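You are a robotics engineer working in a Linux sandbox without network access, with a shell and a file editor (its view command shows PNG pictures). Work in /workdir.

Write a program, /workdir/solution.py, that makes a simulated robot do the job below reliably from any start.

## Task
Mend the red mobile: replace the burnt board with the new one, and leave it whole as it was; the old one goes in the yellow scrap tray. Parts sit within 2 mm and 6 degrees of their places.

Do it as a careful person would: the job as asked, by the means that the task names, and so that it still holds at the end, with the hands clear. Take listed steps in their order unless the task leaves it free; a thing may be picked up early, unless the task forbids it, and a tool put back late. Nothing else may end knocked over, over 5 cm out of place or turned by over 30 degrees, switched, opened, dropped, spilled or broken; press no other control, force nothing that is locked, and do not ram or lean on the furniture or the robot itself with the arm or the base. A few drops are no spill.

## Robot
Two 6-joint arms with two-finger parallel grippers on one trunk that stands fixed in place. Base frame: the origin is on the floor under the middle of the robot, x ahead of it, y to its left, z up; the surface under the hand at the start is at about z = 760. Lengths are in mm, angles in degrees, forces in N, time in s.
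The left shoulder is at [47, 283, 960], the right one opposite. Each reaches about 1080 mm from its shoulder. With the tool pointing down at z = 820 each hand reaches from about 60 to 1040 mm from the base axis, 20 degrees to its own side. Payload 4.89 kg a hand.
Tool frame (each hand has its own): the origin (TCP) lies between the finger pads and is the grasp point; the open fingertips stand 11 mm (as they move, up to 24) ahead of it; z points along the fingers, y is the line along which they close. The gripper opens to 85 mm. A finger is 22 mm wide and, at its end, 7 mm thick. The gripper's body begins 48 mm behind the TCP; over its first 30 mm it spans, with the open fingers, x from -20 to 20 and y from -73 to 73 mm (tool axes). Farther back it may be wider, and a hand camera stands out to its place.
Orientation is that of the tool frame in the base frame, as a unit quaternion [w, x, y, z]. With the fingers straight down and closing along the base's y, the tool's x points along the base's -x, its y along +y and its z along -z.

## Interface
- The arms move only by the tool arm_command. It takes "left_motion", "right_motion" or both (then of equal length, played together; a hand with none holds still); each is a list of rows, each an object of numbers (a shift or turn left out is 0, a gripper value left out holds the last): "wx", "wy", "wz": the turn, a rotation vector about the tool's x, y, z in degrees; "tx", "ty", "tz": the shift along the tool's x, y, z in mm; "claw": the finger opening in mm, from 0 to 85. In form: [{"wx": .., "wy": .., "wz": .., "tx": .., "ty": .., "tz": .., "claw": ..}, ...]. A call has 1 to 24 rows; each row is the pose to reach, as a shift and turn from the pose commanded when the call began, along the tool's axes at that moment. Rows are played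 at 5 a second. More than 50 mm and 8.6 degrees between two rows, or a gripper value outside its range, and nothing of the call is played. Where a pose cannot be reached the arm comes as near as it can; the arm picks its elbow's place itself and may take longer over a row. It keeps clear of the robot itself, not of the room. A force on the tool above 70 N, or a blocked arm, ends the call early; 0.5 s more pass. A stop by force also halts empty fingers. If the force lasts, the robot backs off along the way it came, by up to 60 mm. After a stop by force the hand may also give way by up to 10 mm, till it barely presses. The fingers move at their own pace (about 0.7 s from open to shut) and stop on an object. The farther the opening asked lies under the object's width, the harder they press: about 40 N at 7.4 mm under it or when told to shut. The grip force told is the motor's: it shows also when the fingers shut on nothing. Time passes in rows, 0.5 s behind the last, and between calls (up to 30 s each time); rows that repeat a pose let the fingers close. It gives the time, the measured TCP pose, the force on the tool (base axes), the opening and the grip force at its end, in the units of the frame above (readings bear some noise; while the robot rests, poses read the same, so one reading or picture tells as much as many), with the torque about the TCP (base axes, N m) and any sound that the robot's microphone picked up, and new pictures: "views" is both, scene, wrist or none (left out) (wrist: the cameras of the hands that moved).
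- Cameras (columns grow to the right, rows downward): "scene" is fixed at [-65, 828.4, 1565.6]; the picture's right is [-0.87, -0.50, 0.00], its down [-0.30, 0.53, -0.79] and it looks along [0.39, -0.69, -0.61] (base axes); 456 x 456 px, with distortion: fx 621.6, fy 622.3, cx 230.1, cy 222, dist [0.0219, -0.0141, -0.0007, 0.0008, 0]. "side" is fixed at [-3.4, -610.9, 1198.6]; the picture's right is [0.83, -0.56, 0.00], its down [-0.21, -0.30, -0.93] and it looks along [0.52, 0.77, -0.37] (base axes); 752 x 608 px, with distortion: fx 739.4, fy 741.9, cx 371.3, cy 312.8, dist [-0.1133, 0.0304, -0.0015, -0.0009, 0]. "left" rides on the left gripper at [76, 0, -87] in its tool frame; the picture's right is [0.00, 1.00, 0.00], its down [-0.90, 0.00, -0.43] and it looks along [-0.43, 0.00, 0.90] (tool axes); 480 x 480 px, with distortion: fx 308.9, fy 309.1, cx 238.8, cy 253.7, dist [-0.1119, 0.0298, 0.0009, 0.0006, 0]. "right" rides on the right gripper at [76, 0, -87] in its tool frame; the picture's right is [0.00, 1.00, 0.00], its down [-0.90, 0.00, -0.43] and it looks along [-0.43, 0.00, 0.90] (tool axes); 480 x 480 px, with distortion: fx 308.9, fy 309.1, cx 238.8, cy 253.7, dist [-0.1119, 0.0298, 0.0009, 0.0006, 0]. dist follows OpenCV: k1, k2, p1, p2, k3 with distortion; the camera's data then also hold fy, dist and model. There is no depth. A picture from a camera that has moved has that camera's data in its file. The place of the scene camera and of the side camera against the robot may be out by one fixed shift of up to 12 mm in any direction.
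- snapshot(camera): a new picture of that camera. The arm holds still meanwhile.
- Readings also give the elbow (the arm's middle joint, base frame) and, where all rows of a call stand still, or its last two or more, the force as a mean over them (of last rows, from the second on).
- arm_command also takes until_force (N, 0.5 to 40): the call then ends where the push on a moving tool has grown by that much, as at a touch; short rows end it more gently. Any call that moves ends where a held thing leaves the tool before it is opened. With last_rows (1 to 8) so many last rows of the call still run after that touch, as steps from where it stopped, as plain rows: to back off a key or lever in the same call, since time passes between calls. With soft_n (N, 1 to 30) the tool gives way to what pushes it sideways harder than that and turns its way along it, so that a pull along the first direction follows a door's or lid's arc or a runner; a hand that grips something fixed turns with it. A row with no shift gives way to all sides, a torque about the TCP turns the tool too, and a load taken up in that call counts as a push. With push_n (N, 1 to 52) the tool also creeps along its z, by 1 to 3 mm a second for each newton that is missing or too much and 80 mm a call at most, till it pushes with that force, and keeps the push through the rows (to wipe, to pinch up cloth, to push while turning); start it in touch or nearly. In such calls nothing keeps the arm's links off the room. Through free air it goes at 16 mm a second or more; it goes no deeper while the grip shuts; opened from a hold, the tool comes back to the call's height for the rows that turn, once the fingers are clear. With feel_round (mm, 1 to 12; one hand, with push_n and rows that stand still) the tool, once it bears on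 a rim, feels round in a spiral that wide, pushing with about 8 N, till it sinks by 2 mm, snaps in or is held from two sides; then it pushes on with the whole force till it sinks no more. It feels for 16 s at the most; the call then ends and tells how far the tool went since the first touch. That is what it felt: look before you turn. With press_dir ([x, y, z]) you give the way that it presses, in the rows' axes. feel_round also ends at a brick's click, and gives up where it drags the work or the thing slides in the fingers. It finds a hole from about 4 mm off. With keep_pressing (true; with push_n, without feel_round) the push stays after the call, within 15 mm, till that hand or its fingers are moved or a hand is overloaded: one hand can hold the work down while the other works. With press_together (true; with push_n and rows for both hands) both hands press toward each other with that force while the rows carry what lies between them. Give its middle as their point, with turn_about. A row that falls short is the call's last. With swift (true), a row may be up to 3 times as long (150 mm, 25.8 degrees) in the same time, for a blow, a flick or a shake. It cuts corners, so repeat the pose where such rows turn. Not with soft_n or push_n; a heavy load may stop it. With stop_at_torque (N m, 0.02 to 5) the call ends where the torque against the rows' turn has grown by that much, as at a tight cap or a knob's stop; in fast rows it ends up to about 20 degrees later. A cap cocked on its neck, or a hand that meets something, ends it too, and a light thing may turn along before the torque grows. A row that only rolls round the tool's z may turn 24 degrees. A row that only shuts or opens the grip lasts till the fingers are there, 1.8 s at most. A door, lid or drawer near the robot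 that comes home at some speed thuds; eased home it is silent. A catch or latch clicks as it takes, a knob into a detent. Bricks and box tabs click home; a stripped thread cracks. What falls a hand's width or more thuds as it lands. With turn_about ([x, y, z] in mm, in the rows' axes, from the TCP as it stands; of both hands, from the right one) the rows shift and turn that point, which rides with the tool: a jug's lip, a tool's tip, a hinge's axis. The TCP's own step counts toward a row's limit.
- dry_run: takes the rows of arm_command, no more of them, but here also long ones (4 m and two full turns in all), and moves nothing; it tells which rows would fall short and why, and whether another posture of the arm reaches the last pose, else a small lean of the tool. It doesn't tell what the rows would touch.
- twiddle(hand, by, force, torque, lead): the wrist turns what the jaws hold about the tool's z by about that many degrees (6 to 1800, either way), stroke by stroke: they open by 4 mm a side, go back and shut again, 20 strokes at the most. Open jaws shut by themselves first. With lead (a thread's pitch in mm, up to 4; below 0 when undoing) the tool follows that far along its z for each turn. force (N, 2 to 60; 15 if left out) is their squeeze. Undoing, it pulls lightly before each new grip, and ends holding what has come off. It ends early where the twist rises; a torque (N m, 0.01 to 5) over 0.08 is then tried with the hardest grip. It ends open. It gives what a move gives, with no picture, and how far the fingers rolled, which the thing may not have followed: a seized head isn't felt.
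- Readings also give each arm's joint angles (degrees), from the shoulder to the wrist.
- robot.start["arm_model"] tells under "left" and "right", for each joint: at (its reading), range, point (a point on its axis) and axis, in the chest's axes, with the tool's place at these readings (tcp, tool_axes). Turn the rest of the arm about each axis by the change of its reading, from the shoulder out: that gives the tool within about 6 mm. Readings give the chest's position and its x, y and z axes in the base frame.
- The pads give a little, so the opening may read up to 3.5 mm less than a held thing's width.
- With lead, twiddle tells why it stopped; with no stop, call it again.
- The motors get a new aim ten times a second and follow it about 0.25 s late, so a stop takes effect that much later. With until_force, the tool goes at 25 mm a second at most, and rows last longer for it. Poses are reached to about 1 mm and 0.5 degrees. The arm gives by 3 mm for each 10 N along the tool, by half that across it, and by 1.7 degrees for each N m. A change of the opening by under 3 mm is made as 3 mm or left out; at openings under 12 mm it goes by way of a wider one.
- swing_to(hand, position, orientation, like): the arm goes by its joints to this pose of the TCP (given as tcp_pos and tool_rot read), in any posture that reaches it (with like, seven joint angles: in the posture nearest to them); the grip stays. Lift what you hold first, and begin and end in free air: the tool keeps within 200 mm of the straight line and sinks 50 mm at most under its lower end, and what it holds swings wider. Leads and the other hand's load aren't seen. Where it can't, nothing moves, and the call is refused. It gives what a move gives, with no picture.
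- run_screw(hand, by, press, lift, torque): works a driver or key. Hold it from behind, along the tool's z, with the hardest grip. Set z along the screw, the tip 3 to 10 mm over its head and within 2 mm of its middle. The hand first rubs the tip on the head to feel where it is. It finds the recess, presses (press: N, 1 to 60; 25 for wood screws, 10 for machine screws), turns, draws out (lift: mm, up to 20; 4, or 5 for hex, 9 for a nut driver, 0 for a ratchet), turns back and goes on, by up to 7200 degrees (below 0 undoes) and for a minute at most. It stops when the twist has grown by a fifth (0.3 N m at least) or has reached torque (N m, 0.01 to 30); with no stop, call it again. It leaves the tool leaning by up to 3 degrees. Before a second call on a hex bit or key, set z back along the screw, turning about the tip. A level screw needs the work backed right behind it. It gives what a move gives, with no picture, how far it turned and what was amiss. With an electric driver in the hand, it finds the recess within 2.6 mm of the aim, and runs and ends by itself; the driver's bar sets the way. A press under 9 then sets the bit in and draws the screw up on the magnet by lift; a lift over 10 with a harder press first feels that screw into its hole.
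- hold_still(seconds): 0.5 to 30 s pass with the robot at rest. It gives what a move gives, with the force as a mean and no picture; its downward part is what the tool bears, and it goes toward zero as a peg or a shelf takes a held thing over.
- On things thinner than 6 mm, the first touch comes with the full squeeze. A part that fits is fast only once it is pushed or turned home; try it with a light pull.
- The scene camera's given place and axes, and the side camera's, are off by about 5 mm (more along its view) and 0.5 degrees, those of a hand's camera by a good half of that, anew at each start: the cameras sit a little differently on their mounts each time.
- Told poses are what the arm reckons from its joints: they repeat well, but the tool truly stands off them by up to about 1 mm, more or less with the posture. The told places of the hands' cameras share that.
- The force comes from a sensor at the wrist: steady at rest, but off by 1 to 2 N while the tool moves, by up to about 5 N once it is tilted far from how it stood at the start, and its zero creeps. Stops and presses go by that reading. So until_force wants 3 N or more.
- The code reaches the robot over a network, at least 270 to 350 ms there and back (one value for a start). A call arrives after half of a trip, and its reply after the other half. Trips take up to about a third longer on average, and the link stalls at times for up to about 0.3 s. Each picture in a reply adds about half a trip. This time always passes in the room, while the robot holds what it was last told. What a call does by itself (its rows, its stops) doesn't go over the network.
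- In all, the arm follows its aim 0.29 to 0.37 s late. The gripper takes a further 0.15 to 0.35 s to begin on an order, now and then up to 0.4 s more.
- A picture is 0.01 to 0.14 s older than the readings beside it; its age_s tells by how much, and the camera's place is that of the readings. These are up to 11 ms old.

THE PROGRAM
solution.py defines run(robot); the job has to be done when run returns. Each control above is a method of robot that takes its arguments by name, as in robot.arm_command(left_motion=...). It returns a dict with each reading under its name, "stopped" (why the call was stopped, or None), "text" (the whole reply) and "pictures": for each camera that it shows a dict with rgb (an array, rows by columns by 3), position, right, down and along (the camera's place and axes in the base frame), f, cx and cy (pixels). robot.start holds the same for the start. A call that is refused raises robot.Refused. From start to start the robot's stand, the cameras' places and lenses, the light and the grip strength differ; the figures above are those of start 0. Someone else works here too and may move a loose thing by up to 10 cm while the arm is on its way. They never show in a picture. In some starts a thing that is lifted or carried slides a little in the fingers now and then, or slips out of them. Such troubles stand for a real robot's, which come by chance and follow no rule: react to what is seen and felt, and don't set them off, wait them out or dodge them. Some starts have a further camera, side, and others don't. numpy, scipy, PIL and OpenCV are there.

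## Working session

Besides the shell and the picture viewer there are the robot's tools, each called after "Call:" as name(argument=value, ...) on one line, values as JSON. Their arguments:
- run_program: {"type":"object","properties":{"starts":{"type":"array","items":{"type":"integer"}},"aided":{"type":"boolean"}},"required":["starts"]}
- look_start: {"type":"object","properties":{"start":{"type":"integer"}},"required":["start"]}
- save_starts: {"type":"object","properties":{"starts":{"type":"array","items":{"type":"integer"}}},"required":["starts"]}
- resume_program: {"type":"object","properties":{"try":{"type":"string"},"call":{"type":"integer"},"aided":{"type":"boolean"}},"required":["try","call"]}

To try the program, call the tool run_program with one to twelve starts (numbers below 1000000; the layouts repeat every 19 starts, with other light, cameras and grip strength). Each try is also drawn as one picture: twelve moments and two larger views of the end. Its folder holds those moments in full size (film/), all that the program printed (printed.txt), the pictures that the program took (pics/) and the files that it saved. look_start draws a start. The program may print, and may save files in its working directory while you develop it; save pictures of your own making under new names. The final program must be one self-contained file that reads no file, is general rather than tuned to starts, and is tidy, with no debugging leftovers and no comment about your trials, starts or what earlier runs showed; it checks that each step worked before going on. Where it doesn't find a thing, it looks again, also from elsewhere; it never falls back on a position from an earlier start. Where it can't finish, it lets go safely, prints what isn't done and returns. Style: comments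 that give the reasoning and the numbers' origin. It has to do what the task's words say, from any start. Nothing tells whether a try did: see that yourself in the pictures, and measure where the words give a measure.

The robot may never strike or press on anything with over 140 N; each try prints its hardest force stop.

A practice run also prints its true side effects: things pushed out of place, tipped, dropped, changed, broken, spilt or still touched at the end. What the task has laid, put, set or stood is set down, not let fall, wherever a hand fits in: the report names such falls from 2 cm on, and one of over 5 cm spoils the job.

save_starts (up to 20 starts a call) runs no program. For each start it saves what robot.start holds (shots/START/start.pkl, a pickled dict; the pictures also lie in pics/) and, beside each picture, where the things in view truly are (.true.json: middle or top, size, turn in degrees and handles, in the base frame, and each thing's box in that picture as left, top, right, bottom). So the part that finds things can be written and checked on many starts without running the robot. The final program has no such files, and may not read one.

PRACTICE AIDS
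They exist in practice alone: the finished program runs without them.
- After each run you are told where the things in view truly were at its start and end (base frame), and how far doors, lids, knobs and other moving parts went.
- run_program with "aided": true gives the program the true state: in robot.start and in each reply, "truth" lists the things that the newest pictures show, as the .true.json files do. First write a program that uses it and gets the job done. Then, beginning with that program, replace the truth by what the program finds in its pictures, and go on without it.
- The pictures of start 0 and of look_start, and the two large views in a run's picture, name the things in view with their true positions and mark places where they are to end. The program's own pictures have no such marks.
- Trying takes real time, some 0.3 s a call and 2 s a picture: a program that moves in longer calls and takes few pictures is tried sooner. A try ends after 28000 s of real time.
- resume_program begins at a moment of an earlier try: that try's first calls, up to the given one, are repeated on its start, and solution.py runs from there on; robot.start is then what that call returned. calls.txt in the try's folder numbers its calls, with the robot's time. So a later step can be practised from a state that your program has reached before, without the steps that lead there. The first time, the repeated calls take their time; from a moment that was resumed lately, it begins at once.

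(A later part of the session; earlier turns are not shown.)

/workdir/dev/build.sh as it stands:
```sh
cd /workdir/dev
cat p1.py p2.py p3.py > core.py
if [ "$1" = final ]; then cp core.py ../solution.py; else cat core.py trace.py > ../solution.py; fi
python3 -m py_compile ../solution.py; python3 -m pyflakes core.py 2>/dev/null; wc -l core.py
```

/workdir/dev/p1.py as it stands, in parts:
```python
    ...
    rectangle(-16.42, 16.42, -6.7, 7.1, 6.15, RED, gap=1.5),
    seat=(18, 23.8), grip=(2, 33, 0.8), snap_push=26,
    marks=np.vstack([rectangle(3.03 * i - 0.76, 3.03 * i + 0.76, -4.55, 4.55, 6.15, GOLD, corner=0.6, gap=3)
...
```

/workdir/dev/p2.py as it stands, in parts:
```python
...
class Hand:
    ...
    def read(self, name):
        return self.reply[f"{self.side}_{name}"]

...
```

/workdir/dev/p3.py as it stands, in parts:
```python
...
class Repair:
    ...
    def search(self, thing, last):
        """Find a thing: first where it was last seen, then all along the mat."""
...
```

```bash
cd /workdir; cut -c1-190 runs/023_start3/trace.txt | sed -n 1,400p | grep -v "view_phone\|TRUTH" | sed 's/   */ /g; s/stopped in row/@/; s/(left hand): the force on the tool changed by as.*//' | head -230
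```

```text
 2 5.7 > calibrate ()
 6 14.0 < spot (v1 mobile 0 (0)) = (0.86 [402.9 -8.4 766.0 y-0.0 t0.0])
 8 20.9 fit n334 (v2) q 0.88 [ 0.99 -2.66 1.33 -0.08 0.04 -0.29] -> [403.9 -11.0 767.3 y-0.3 t0.1]
 10 24.3 fit n334 (v3) q 0.96 [ 0.24 -1.09 1.58 0.21 0.1 -0.24] -> [403.1 -9.5 767.6 y-0.2 t0.2]
 12 27.8 fit n334 (v4) q 0.98 [ 1.39 -0.02 1.68 0.34 0.35 -0.3 ] -> [404.3 -8.4 767.7 y-0.3 t0.5]
 14 30.2 fit n334 (v5) q 0.99 [ 1.3 0.26 1.81 0.26 0.01 -0.38] -> [404.2 -8.1 767.8 y-0.4 t0.3]
 16 32.6 fit n334 (v6) q 0.88 [ 1.5 0.14 0.9 0.08 0.17 -0.41] -> [404.4 -8.2 766.9 y-0.4 t0.2]
 16 32.6 > probe (cover)
 19 40.7 . {'until_force': 3.0} [405.0, -10.0, 821.2] F [-0.9, 0.4, 0.8] op 0.0 g 20.8 @ 13 
 19 40.7 < probe = 797.00
 19 40.7 mount [-0.02 -0.48 2.65 -0.31 0.26 -0.17] level 765.40 phone [405.0 -10.0 765.4 y-0.1 t0.0] gain [0.93 1.01 1.24]
 19 40.7 > search (new board [385.2 140.0 765.4 y-0.1 t0.0])
 22 44.8 < spot (v7 new board -0.08 (0 12 24)) = (0.79 [415.2 163.4 765.4 y-0.1 t0.0])
 22 44.8 < search = [415.2 163.4 765.4 y-0.1 t0.0]
 22 44.8 > search (scrap tray [384.8 -160.0 765.4 y-0.1 t0.0])
 24 51.1 < spot (v8 scrap tray -0.08 (0)) = (0.90 [394.7 -218.8 765.4 y-0.1 t0.0])
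 24 51.1 < search = [394.7 -218.8 765.4 y-0.1 t0.0]
 24 51.1 > lay_aside (cover)
 24 51.1 > free_place (cover)
 26 54.3 < free_place = [304.9 -74.9 765.4 y-0.1 t0.0]
 26 54.3 > pick (cover)
 26 54.3 > locate (cover)
 30 59.0 fit n334 (v10 v11) q 0.97 [-0.03 0.14 0.16 0.02 -0. -0.02] -> [405.0 -9.9 765.6 y-0.1 t0.0]
 30 59.0 fit n130 (v10 v11) q 0.96 [ 0.03 0.11 0.39 0.08 -0.35 0.03] -> [405.0 -9.7 786.0 y-0.1 t0.4]
 30 59.0 fit n130 (v10 v11) q 0.96 [-0.02 0.01 -0.01 0.01 -0.01 0. ] -> [405.0 -9.7 786.0 y-0.1 t0.0]
 30 59.0 < measure (cover (v10 v11) [405.0 -9.9 785.6 y-0.1 t0.0]) = [405.0 -9.7 786.0 y-0.1 t0.0]
 30 59.0 seat miss cover [ 0.01 0.12 0.39 0.01 -0.01 0.03]
 30 59.0 < is_seated (cover [405.0 -9.7 786.0 y-0.1 t0.0]) = True
 30 59.0 < locate = [405.0 -9.9 785.6 y-0.1 t0.0]
 33 66.2 . {'until_force': 3.0} [405.5, -10.0, 809.7] F [-0.8, 0.5, 0.9] op 56.6 g 0.1 
 34 66.2 fit n130 (v12) q 0.89 [-0.04 0.38 0.03 -0.03 -0.01 0.01] -> [405.0 -9.5 785.6 y-0.1 t0.0]
 35 69.1 . {} [404.7, -10.1, 810.3] F [-1.5, 1.0, 1.4] op 46.7 g 30.2 pop
 36 71.6 > set_down ([304.9 -74.9 765.4 y-0.1 t0.0])
 40 81.6 . {'until_force': 3.0} [304.7, -75.4, 789.9] F [-0.3, 0.7, 1.6] op 46.7 g 30.2 @ 15 
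 41 83.2 . {} [304.6, -75.5, 790.0] F [-0.7, 0.7, 0.4] op 56.6 g 0.0 
 42 85.2 > lay_aside (aerial clip)
 42 85.2 > free_place (aerial clip)
 45 89.4 < free_place = [315.0 15.3 765.4 y-0.1 t0.0]
 45 89.4 > pick (aerial clip)
 45 89.4 > locate (aerial clip)
 49 94.2 fit n236 (v14 v15) q 0.98 [ 0.09 -0.28 -0.06 -0.07 0. 0.03] -> [405.1 -10.1 765.3 y-0.1 t0.1]
 49 94.2 fit n58 (v14 v15) q 1.00 [-0.05 -0.19 0.14 -1.5 0.5 -0.12] -> [405.1 7.7 789.3 y-0.2 t1.6]
 49 94.2 fit n58 (v14 v15) q 0.97 [ 0.03 0.17 0.01 -0.01 0. 0.12] -> [405.1 7.8 789.3 y-0.1 t0.0]
 49 94.2 < measure (aerial clip (v14 v15) [405.1 7.9 789.2 y-0.1 t0.0]) = [405.1 7.8 789.3 y-0.1 t0.0]
 49 94.2 seat miss aerial clip [-0.01 -0.02 0.14 -0.01 0. 0.01]
 49 94.2 < is_seated (aerial clip [405.1 7.8 789.3 y-0.1 t0.0]) = True
 49 94.2 < locate = [405.1 7.9 789.2 y-0.1 t0.0]
 52 101.2 . {'until_force': 3.0} [405.5, 10.0, 813.3] F [-0.6, 0.5, 0.6] op 42.9 g 0.1 
 53 101.2 fit n58 (v16) q 1.00 [ 0.11 0.03 0.01 -0.02 -0. 0.06] -> [405.2 7.9 789.2 y0.0 t0.0]
 54 104.0 . {} [405.5, 10.0, 813.4] F [-0.7, 0.4, 0.6] op 32.7 g 30.5 pop
 55 106.5 > set_down ([315.0 15.3 765.4 y-0.1 t0.0])
 59 116.0 . {'until_force': 3.0} [315.2, 17.2, 789.5] F [-0.2, 0.6, 1.1] op 32.7 g 30.2 @ 14 
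 60 117.6 . {} [315.2, 17.2, 789.5] F [-0.3, 0.7, 0.9] op 43.3 g 0.1 
 61 119.4 > lay_aside (battery)
 61 119.4 > free_place (battery)
 64 123.5 < free_place = [315.2 75.0 765.4 y-0.1 t0.0]
 64 123.5 > pick (battery)
 64 123.5 > locate (battery)
 68 128.9 fit n236 (v18 v19) q 0.93 [-0.06 0.17 -0.31 -0.05 -0. 0.02] -> [405.0 -10.0 765.1 y-0.0 t0.1]
 68 128.9 fit n79 (v18 v19) q 1.00 [ 0.11 -0.14 -0.35 -0.33 0.08 -0.24] -> [405.1 -30.1 787.1 y-0.3 t0.3]
 68 128.9 fit n79 (v18 v19) q 0.97 [ 0.01 0.04 0.01 -0.02 0. 0.02] -> [405.1 -30.1 787.1 y-0.3 t0.0]
 68 128.9 < measure (battery (v18 v19) [405.0 -30.0 787.5 y-0.0 t0.0]) = [405.1 -30.1 787.1 y-0.3 t0.0]
 68 128.9 seat miss battery [ 0.12 -0.1 -0.34 -0.02 0. -0.23]
 68 128.9 < is_seated (battery [405.1 -30.1 787.1 y-0.3 t0.0]) = True
 68 128.9 < locate = [405.0 -30.0 787.5 y-0.0 t0.0]
 71 135.7 . {'until_force': 3.0} [404.7, -30.2, 812.7] F [-0.5, 0.9, 0.4] op 44.5 g 0.1 
 72 135.7 fit n79 (v20) q 1.00 [ 0.2 0.16 0.05 -0.1 -0.01 -0.21] -> [405.2 -29.8 787.5 y-0.3 t0.1]
 73 138.8 . {} [404.6, -30.2, 812.6] F [-0.6, 1.2, 0.5] op 33.8 g 30.0 
 74 141.2 > set_down ([315.2 75.0 765.4 y-0.1 t0.0])
 78 151.5 . {'until_force': 3.0} [315.0, 74.3, 790.8] F [-0.7, 0.0, 0.7] op 33.8 g 30.0 @ 15 
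 79 153.3 . {} [315.0, 74.4, 790.8] F [-1.2, 0.9, 0.3] op 44.1 g 0.1 
 80 155.3 > scrap (burnt board)
 80 155.3 > search (scrap tray [394.7 -218.8 765.4 y-0.1 t0.0])
 83 160.4 < spot (v21 scrap tray -0.08 (0)) = (0.94 [394.8 -217.6 765.4 y-0.1 t0.0])
 83 160.4 < search = [394.8 -217.6 765.4 y-0.1 t0.0]
 83 160.4 > pick (burnt board)
 83 160.4 > locate (burnt board)
 87 166.4 fit n236 (v22 v23) q 0.95 [-0.06 0.09 0.09 -0.01 -0.01 -0.06] -> [405.0 -9.9 765.5 y-0.1 t0.0]
 87 166.4 fit n44 (v22 v23) q 1.00 [ 0.12 0.35 0.89 -0.34 -0.18 -0.14] -> [405.1 -21.5 786.3 y-0.2 t0.4]
 87 166.4 fit n44 (v22 v23) q 1.00 [-0.01 -0.03 0. -0. -0. -0.01] -> [405.1 -21.6 786.3 y-0.2 t0.0]
 87 166.4 < measure (burnt board (v22 v23) [404.9 -21.9 785.4 y-0.1 t0.0]) = [405.1 -21.6 786.3 y-0.2 t0.0]
 87 166.4 seat miss burnt board [ 0.12 0.33 0.9 -0. -0. -0.14]
 87 166.4 < is_seated (burnt board [405.1 -21.6 786.3 y-0.2 t0.0]) = True
 87 166.4 < locate = [404.9 -21.9 785.4 y-0.1 t0.0]
 90 173.8 . {'until_force': 3.0} [405.3, 9.1, 812.2] F [-0.3, 0.9, 0.2] op 37.6 g 0.0 
 91 173.8 fit n44 (v24) q 1.00 [ 0.22 -0.33 0.02 -0.02 0. -0.19] -> [405.2 -22.2 785.4 y-0.3 t0.0]
 92 176.7 . {} [405.0, 9.1, 812.5] F [-0.3, 0.9, 0.1] op 28.1 g 30.2 
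 96 184.6 > set_down ([394.8 -217.6 769.4 y-0.0 t0.0])
 99 192.4 . {'until_force': 3.0} [394.6, -187.1, 796.1] F [-0.2, 0.6, 1.1] op 28.1 g 29.9 @ 16 
100 194.0 . {} [394.6, -187.1, 796.1] F [-0.2, 0.5, 0.5] op 38.0 g 0.0 
101 195.8 > locate (burnt board)
106 202.0 fit n44 (v26 v27) q 1.00 [ 0.15 0.67 0.9 -0.13 -0.46 0.01] -> [395.2 -217.7 769.9 y0.2 t0.5]
106 202.0 fit n44 (v26 v27) q 1.00 [-0.02 -0. 0. -0. -0. -0.01] -> [395.2 -217.7 769.9 y0.2 t0.0]
106 202.0 < measure (burnt board (v26 v27) [395.0 -218.4 769.0 y0.2 t0.0]) = [395.2 -217.7 769.9 y0.2 t0.0]
106 202.0 < locate = [395.2 -217.7 769.9 y0.2 t0.0]
106 202.0 > search (scrap tray [394.8 -217.6 765.4 y-0.1 t0.0])
108 204.7 < spot (v28 scrap tray -0.08 (0)) = (0.79 [394.5 -217.0 765.4 y-0.1 t0.0])
108 204.7 < search = [394.5 -217.0 765.4 y-0.1 t0.0]
108 204.7 > put_in (new board)
112 210.7 fit n236 (v29 v30) q 0.98 [0.04 0.07 0.01 0.02 0. 0.02] -> [405.0 -9.8 765.4 y-0.1 t0.0]
112 210.7 > pick (new board)
112 210.7 > locate (new board)
116 216.4 fit n74 (v31 v32) q 0.90 [-0.35 1.76 7.4 -0.49 0.12 0.05] -> [414.8 165.2 772.8 y-0.0 t0.5]
116 216.4 fit n74 (v31 v32) q 0.78 [-0. -0.17 -0. -0.01 -0. 0.01] -> [414.8 165.0 772.8 y-0.0 t0.0]
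116 216.4 < measure (new board (v31 v32) [415.2 163.4 765.4 y-0.1 t0.0]) = [414.8 165.0 772.8 y-0.0 t0.0]
116 216.4 < locate = [414.8 165.0 772.8 y-0.0 t0.0]
119 223.1 . {'until_force': 3.0} [414.7, 196.1, 799.6] F [-0.8, 0.6, 0.7] op 38.4 g 0.1 
120 223.1 fit n74 (v33) q 1.00 [-0.07 0.17 0.01 0. 0.01 0.02] -> [414.8 165.2 772.8 y-0.0 t0.0]
121 226.1 . {} [414.8, 196.1, 799.6] F [-0.7, 0.5, 0.5] op 28.1 g 30.4 
125 234.1 fit n74 (v34) q 0.91 [ 0.12 -1.06 -0.66 -0.78 -0.05 -0.16] -> [405.7 -23.4 801.4 y-0.2 t0.8]
125 234.1 fit n236 (v34) q 0.88 [-0.09 -0.23 -0.03 -0.01 -0.01 -0.06] -> [404.9 -10.0 765.4 y-0.1 t0.0]
129 238.9 fit n74 (v35) q 0.91 [ 0.11 -0.24 -0.35 -0.04 -0.03 -0.01] -> [405.1 -22.1 792.0 y-0.2 t0.2]
129 238.9 fit n236 (v35) q 0.86 [ 0. 0.07 -0.09 -0.02 -0. 0. ] -> [404.9 -10.0 765.3 y-0.1 t0.0]
131 244.0 . {'until_force': 3.0} [405.1, 9.3, 813.4] F [-0.8, 0.3, 0.3] op 28.1 g 29.8 @ 11 
132 249.8 . {'push_n': 4.0, 'soft_n': 2.0} [404.3, 9.5, 812.5] F [-0.6, 1.0, 3.3] op 28.1 g 29.9 
133 251.4 . {'push_n': 1.5, 'soft_n': 3.0} [404.3, 9.5, 812.5] F [-0.6, 1.0, 0.4] op 28.1 g 29.9 
134 253.0 . {} [404.4, 9.5, 812.6] F [-0.4, 0.7, -0.1] op 38.0 g 0.0 
140 261.2 fit n236 (v36 v37) q 0.98 [ 0. 0.1 -0.15 -0.04 -0.01 0.07] -> [404.9 -9.9 765.3 y-0.1 t0.0]
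140 261.2 fit n74 (v36 v37) q 1.00 [-0.31 0.15 -0.22 -0.43 0.06 -0. ] -> [404.6 -21.7 785.2 y-0.1 t0.4]
140 261.2 fit n74 (v36 v37) q 1.00 [-0. 0.05 0. -0.02 0. 0.02] -> [404.6 -21.7 785.2 y-0.1 t0.0]
140 261.2 < measure (new board (v36 v37) [404.9 -21.9 785.4 y-0.1 t0.0]) = [404.6 -21.7 785.2 y-0.1 t0.0]
140 261.2 seat miss new board [-0.31 0.19 -0.21 -0.02 0. 0.01]
140 261.2 < is_seated (new board [404.6 -21.7 785.2 y-0.1 t0.0]) = True
140 261.2 > put_in (battery)
144 265.7 fit n236 (v38 v39) q 0.99 [ 0.05 -0.08 -0.2 -0.02 -0.01 -0.01] -> [405.0 -9.9 765.2 y-0.1 t0.0]
144 265.7 > pick (battery)
144 265.7 > locate (battery)
148 270.4 fit n79 (v40 v41) q 1.00 [-0.31 0.03 0.03 0.56 0.02 0.15] -> [315.3 74.7 765.7 y-0.1 t0.3]
148 270.4 fit n79 (v40 v41) q 1.00 [-0. -0.15 0.03 0.01 0. 0. ] -> [315.3 74.5 765.4 y-0.1 t0.0]
148 270.4 < measure (battery (v40 v41) [315.6 74.6 765.7 y-0.3 t0.3]) = [315.3 74.5 765.4 y-0.1 t0.0]
148 270.4 < locate = [315.3 74.5 765.4 y-0.1 t0.0]
151 277.2 . {'until_force': 3.0} [315.1, 74.5, 790.6] F [-0.4, 0.5, 0.4] op 44.1 g 0.2 
152 277.2 fit n79 (v42) q 1.00 [-0.06 -0.04 0.11 -0.12 -0. -0.02] -> [315.2 74.5 765.5 y-0.1 t0.1]
153 280.0 . {} [315.2, 74.5, 790.8] F [-0.2, 0.8, 0.5] op 33.8 g 30.2 
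157 287.5 fit n79 (v43) q 0.92 [ 0.42 -0.16 -0.35 -0.65 0.01 -0.02] -> [405.8 -29.9 801.8 y-0.1 t0.8]
157 287.5 fit n236 (v43) q 0.99 [-0. 0.1 -0.14 -0. -0. -0.02] -> [405.0 -9.9 765.3 y-0.1 t0.0]
160 291.0 fit n79 (v44) q 0.94 [ 0.29 0.32 0.55 0.19 -0.08 0.01] -> [404.5 -29.7 794.7 y-0.1 t0.2]
160 291.0 fit n236 (v44) q 0.99 [ 0.19 0.13 -0.08 -0. -0.01 0.02] -> [405.2 -9.7 765.3 y-0.1 t0.0]
162 296.1 . {'until_force': 3.0} [404.9, -30.2, 813.0] F [-0.5, 0.8, 0.4] op 33.8 g 30.3 @ 11 
163 301.9 . {'push_n': 4.0, 'soft_n': 2.0} [404.5, -29.5, 812.4] F [-1.7, 2.3, 5.6] op 33.8 g 30.4 
164 303.6 . {'push_n': 1.5, 'soft_n': 3.0} [404.4, -29.5, 812.4] F [-0.7, 0.7, 0.0] op 33.8 g 30.0 
165 305.2 . {} [404.5, -29.5, 811.4] F [-0.7, 1.3, -0.3] op 44.1 g 0.1 
171 313.3 fit n236 (v45 v46) q 0.99 [-0.13 -0.1 -0.14 -0.03 0.01 0.01] -> [405.0 -9.8 765.3 y-0.1 t0.0]
171 313.3 fit n79 (v45 v46) q 0.98 [-0.32 0.35 0.08 -0.17 -0.06 -0.04] -> [404.7 -29.5 787.5 y-0.1 t0.2]
171 313.3 fit n79 (v45 v46) q 0.98 [ 0. 0.02 0.01 -0.01 0. -0.01] -> [404.7 -29.5 787.5 y-0.1 t0.0]
171 313.3 < measure (battery (v45 v46) [405.0 -29.8 787.5 y-0.1 t0.0]) = [404.7 -29.5 787.5 y-0.1 t0.0]
171 313.3 seat miss battery [-0.31 0.37 0.09 -0.01 0. -0.05]
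171 313.3 < is_seated (battery [404.7 -29.5 787.5 y-0.1 t0.0]) = True
171 313.3 > put_in (aerial clip)
175 317.8 fit n236 (v47 v48) q 0.99 [-0.07 -0.2 -0.07 -0.07 -0.01 -0.04] -> [405.0 -10.0 765.3 y-0.1 t0.1]
175 317.8 > pick (aerial clip)
175 317.8 > locate (aerial clip)
179 322.1 fit n58 (v49 v50) q 1.00 [ 0.39 0.1 0.49 -0.27 0.2 -0.09] -> [315.3 15.2 765.8 y-0.1 t0.4]
179 322.1 fit n58 (v49 v50) q 1.00 [ 0.01 -0.16 0.02 -0. 0. 0.05] -> [315.3 15.0 765.4 y-0.0 t0.0]
179 322.1 < measure (aerial clip (v49 v50) [314.9 15.1 765.3 y0.0 t0.0]) = [315.3 15.0 765.4 y-0.0 t0.0]
179 322.1 < locate = [315.3 15.0 765.4 y-0.0 t0.0]
182 329.7 . {'until_force': 3.0} [315.4, 16.9, 789.4] F [-0.8, 1.2, 0.4] op 43.7 g 0.0 
183 329.7 fit n58 (v51) q 1.00 [ 0.02 -0.17 0. -0.02 -0. -0.15] -> [315.3 14.9 765.4 y-0.2 t0.0]
184 332.5 . {} [315.3, 17.0, 789.4] F [-0.3, 1.3, 0.4] op 33.1 g 31.0 
188 339.1 fit n90 (v52) q 1.00 [-0.05 -0.38 1.46 -0.78 3.09 -0. ] -> [405.5 8.2 804.3 y-0.2 t2.8]
188 339.1 fit n236 (v52) q 0.93 [-0.19 -0.04 -0.11 -0.03 -0. -0.07] -> [404.8 -10.1 765.3 y-0.2 t0.0]
191 342.6 fit n90 (v53) q 1.00 [-0.08 0.22 -0.01 -0.02 0.16 -0.06] -> [404.8 8.1 796.1 y-0.3 t0.1]
191 342.6 fit n236 (v53) q 0.89 [ 0.11 0.21 -0.1 -0.03 0. 0.11] -> [404.9 -9.8 765.3 y-0.1 t0.0]
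193 347.5 . {'until_force': 3.0} [403.5, 9.9, 812.8] F [-0.2, 1.1, 1.2] op 33.1 g 30.6 @ 10 
194 353.3 . {'push_n': 4.0, 'soft_n': 2.0} [403.9, 9.9, 812.7] F [-1.7, 1.2, 3.0] op 33.1 g 30.8 
194 353.3 > snap (26)
195 356.0 . {'push_n': 8.7, 'soft_n': 3.0} [404.2, 9.6, 812.5] F [-2.4, 1.7, 7.9] op 33.1 g 30.3 
196 358.6 . {'push_n': 14.4, 'soft_n': 3.0} [403.8, 10.0, 811.6] F [-2.3, 3.5, 12.0] op 33.1 g 30.0 snap
197 361.3 . {'push_n': 1.5, 'soft_n': 3.0} [403.8, 9.9, 811.6] F [-0.5, 1.8, 2.4] op 33.1 g 30.4 
198 362.9 . {} [403.9, 9.5, 810.8] F [-0.7, 1.4, -0.2] op 43.3 g 0.1 
204 371.0 fit n236 (v54 v55) q 0.99 [ 0.06 -0.26 0.09 -0.08 0.01 -0.03] -> [404.9 -10.1 765.5 y-0.1 t0.1]
204 371.0 fit n58 (v54 v55) q 1.00 [-0.04 -0.14 0.44 -1.29 0.76 0.06] -> [404.9 7.8 789.6 y-0.0 t1.5]
204 371.0 fit n58 (v54 v55) q 1.00 [ 0.04 0.16 0.01 -0.01 0. 0.34] -> [405.0 7.9 789.6 y0.3 t0.0]
204 371.0 < measure (aerial clip (v54 v55) [405.0 7.9 789.2 y-0.1 t0.0]) = [405.0 7.9 789.6 y0.3 t0.0]
204 371.0 seat miss aerial clip [ 0. 0.02 0.44 -0.01 0. 0.41]
204 371.0 < is_seated (aerial clip [405.0 7.9 789.6 y0.3 t0.0]) = True
204 371.0 > put_in (cover)
208 375.3 fit n236 (v56 v57) q 0.97 [ 0.15 0.36 -0.03 0.03 -0. 0.02] -> [405.1 -9.7 765.4 y-0.1 t0.0]
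208 375.3 > pick (cover)
208 375.3 > locate (cover)
212 380.0 fit n130 (v58 v59) q 0.92 [ 0.26 -0.37 0.52 0.21 -0.78 0.04] -> [305.2 -75.2 765.8 y0.0 t0.7]
212 380.0 fit n130 (v58 v59) q 0.97 [-0.02 -0.14 0.09 -0.01 -0. 0. ] -> [305.2 -75.4 765.5 y0.0 t0.0]
212 380.0 < measure (cover (v58 v59) [304.9 -74.9 765.2 y-0.0 t0.3]) = [305.2 -75.4 765.5 y0.0 t0.0]
212 380.0 < locate = [305.2 -75.4 765.5 y0.0 t0.0]
215 387.2 . {'until_force': 3.0} [305.0, -75.5, 789.6] F [-0.6, 0.9, 0.7] op 57.4 g 0.0 
216 387.2 fit n130 (v60) q 0.87 [-0.02 0.23 -0.02 -0.04 -0. -0. ] -> [305.1 -75.2 765.5 y0.0 t0.1]
217 390.4 . {} [305.0, -75.6, 789.6] F [-0.3, 0.8, 0.6] op 46.7 g 30.5 
221 397.4 fit n130 (v61) q 0.84 [ 0.38 0.09 1.04 -0.32 -0.1 -0.05] -> [404.9 -9.1 803.1 y-0.0 t0.4]
221 397.4 fit n236 (v61) q 0.99 [-0.09 0.03 0.04 -0.01 -0. -0.04] -> [405.0 -9.7 765.4 y-0.1 t0.0]
224 400.9 fit n130 (v62) q 0.85 [ 0.09 -0.1 -0.23 -0.06 -0.1 -0.01] -> [404.5 -9.5 792.4 y-0.0 t0.1]
224 400.9 fit n236 (v62) q 0.93 [ 0.09 0.04 -0.02 -0. -0. 0.04] -> [405.1 -9.7 765.4 y-0.1 t0.0]
226 405.6 . {'until_force': 3.0} [404.3, -10.5, 811.0] F [-0.4, 0.9, 1.4] op 46.7 g 30.4 @ 9 
227 411.4 . {'push_n': 4.0, 'soft_n': 2.0} [404.6, -9.8, 810.6] F [-0.4, 0.8, 5.3] op 46.7 g 30.3 
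227 411.4 > snap (27.27)
228 414.0 . {'push_n': 9.1, 'soft_n': 3.0} [405.0, -10.2, 810.5] F [-1.1, 1.3, 7.7] op 46.7 g 30.4 
229 416.6 . {'push_n': 15.1, 'soft_n': 3.0} [405.2, -10.5, 810.5] F [-0.9, 1.1, 14.9] op 46.7 g 29.9 
230 419.3 . {'push_n': 21.2, 'soft_n': 3.0} [404.8, -10.5, 809.3] F [-2.0, 2.2, 19.7] op 46.7 g 30.2 snap
231 421.9 . {'push_n': 1.5, 'soft_n': 3.0} [404.8, -10.5, 809.4] F [0.1, 0.4, 0.2] op 46.7 g 31.0 
232 423.5 . {} [404.9, -10.5, 809.4] F [-0.3, 0.7, 0.1] op 56.6 g 0.1 
238 430.7 fit n236 (v63 v64) q 0.97 [-0.17 0.02 -0.01 -0. 0. -0.04] -> [404.9 -9.7 765.4 y-0.1 t0.0]
238 430.7 fit n130 (v63 v64) q 0.95 [ 0.02 0.03 0.17 -0.01 -0.25 0.01] -> [404.9 -9.6 785.8 y-0.1 t0.3]
238 430.7 fit n130 (v63 v64) q 0.95 [-0.02 -0. -0. -0. -0. 0.01] -> [404.9 -9.6 785.8 y-0.1 t0.0]
238 430.7 < measure (cover (v63 v64) [404.9 -9.7 785.6 y-0.1 t0.0]) = [404.9 -9.6 785.8 y-0.1 t0.0]
238 430.7 seat miss cover [ 0.01 0.02 0.17 -0. -0. 0.02]
238 430.7 < is_seated (cover [404.9 -9.6 785.8 y-0.1 t0.0]) = True
```

```bash
cd /workdir/dev; sed -i 's/grip=(2, 33, 0.8)/grip=(2, 33, 1.5)/' p1.py; sh build.sh
cat > summ.py <<'E'
import sys,glob,re
for d in sorted(glob.glob('/workdir/runs/%s_start*'%sys.argv[1]),key=lambda s:int(s.split('start')[1])):
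    t=open(d+'/trace.txt').read().splitlines(); p=open(d+'/printed.txt').read().strip().splitlines()
    q=[float(m.group(1)) for l in t for m in [re.search(r' q (\d\.\d\d)',l)] if m]
    g=[float(m.group(1)) for l in t for m in [re.search(r' g (\d+\.\d)',l)] if m]
    print(d.split('/')[-1],p[-2][:60],'|',p[-1],'| grip %.0f'%max(g),'| low q',sorted(q)[:4])
    for l in t:
        if 'TROUBLE' in l: print('     ',re.sub(r'  +',' ',l)[:150])
E
```

```text
884 core.py
```

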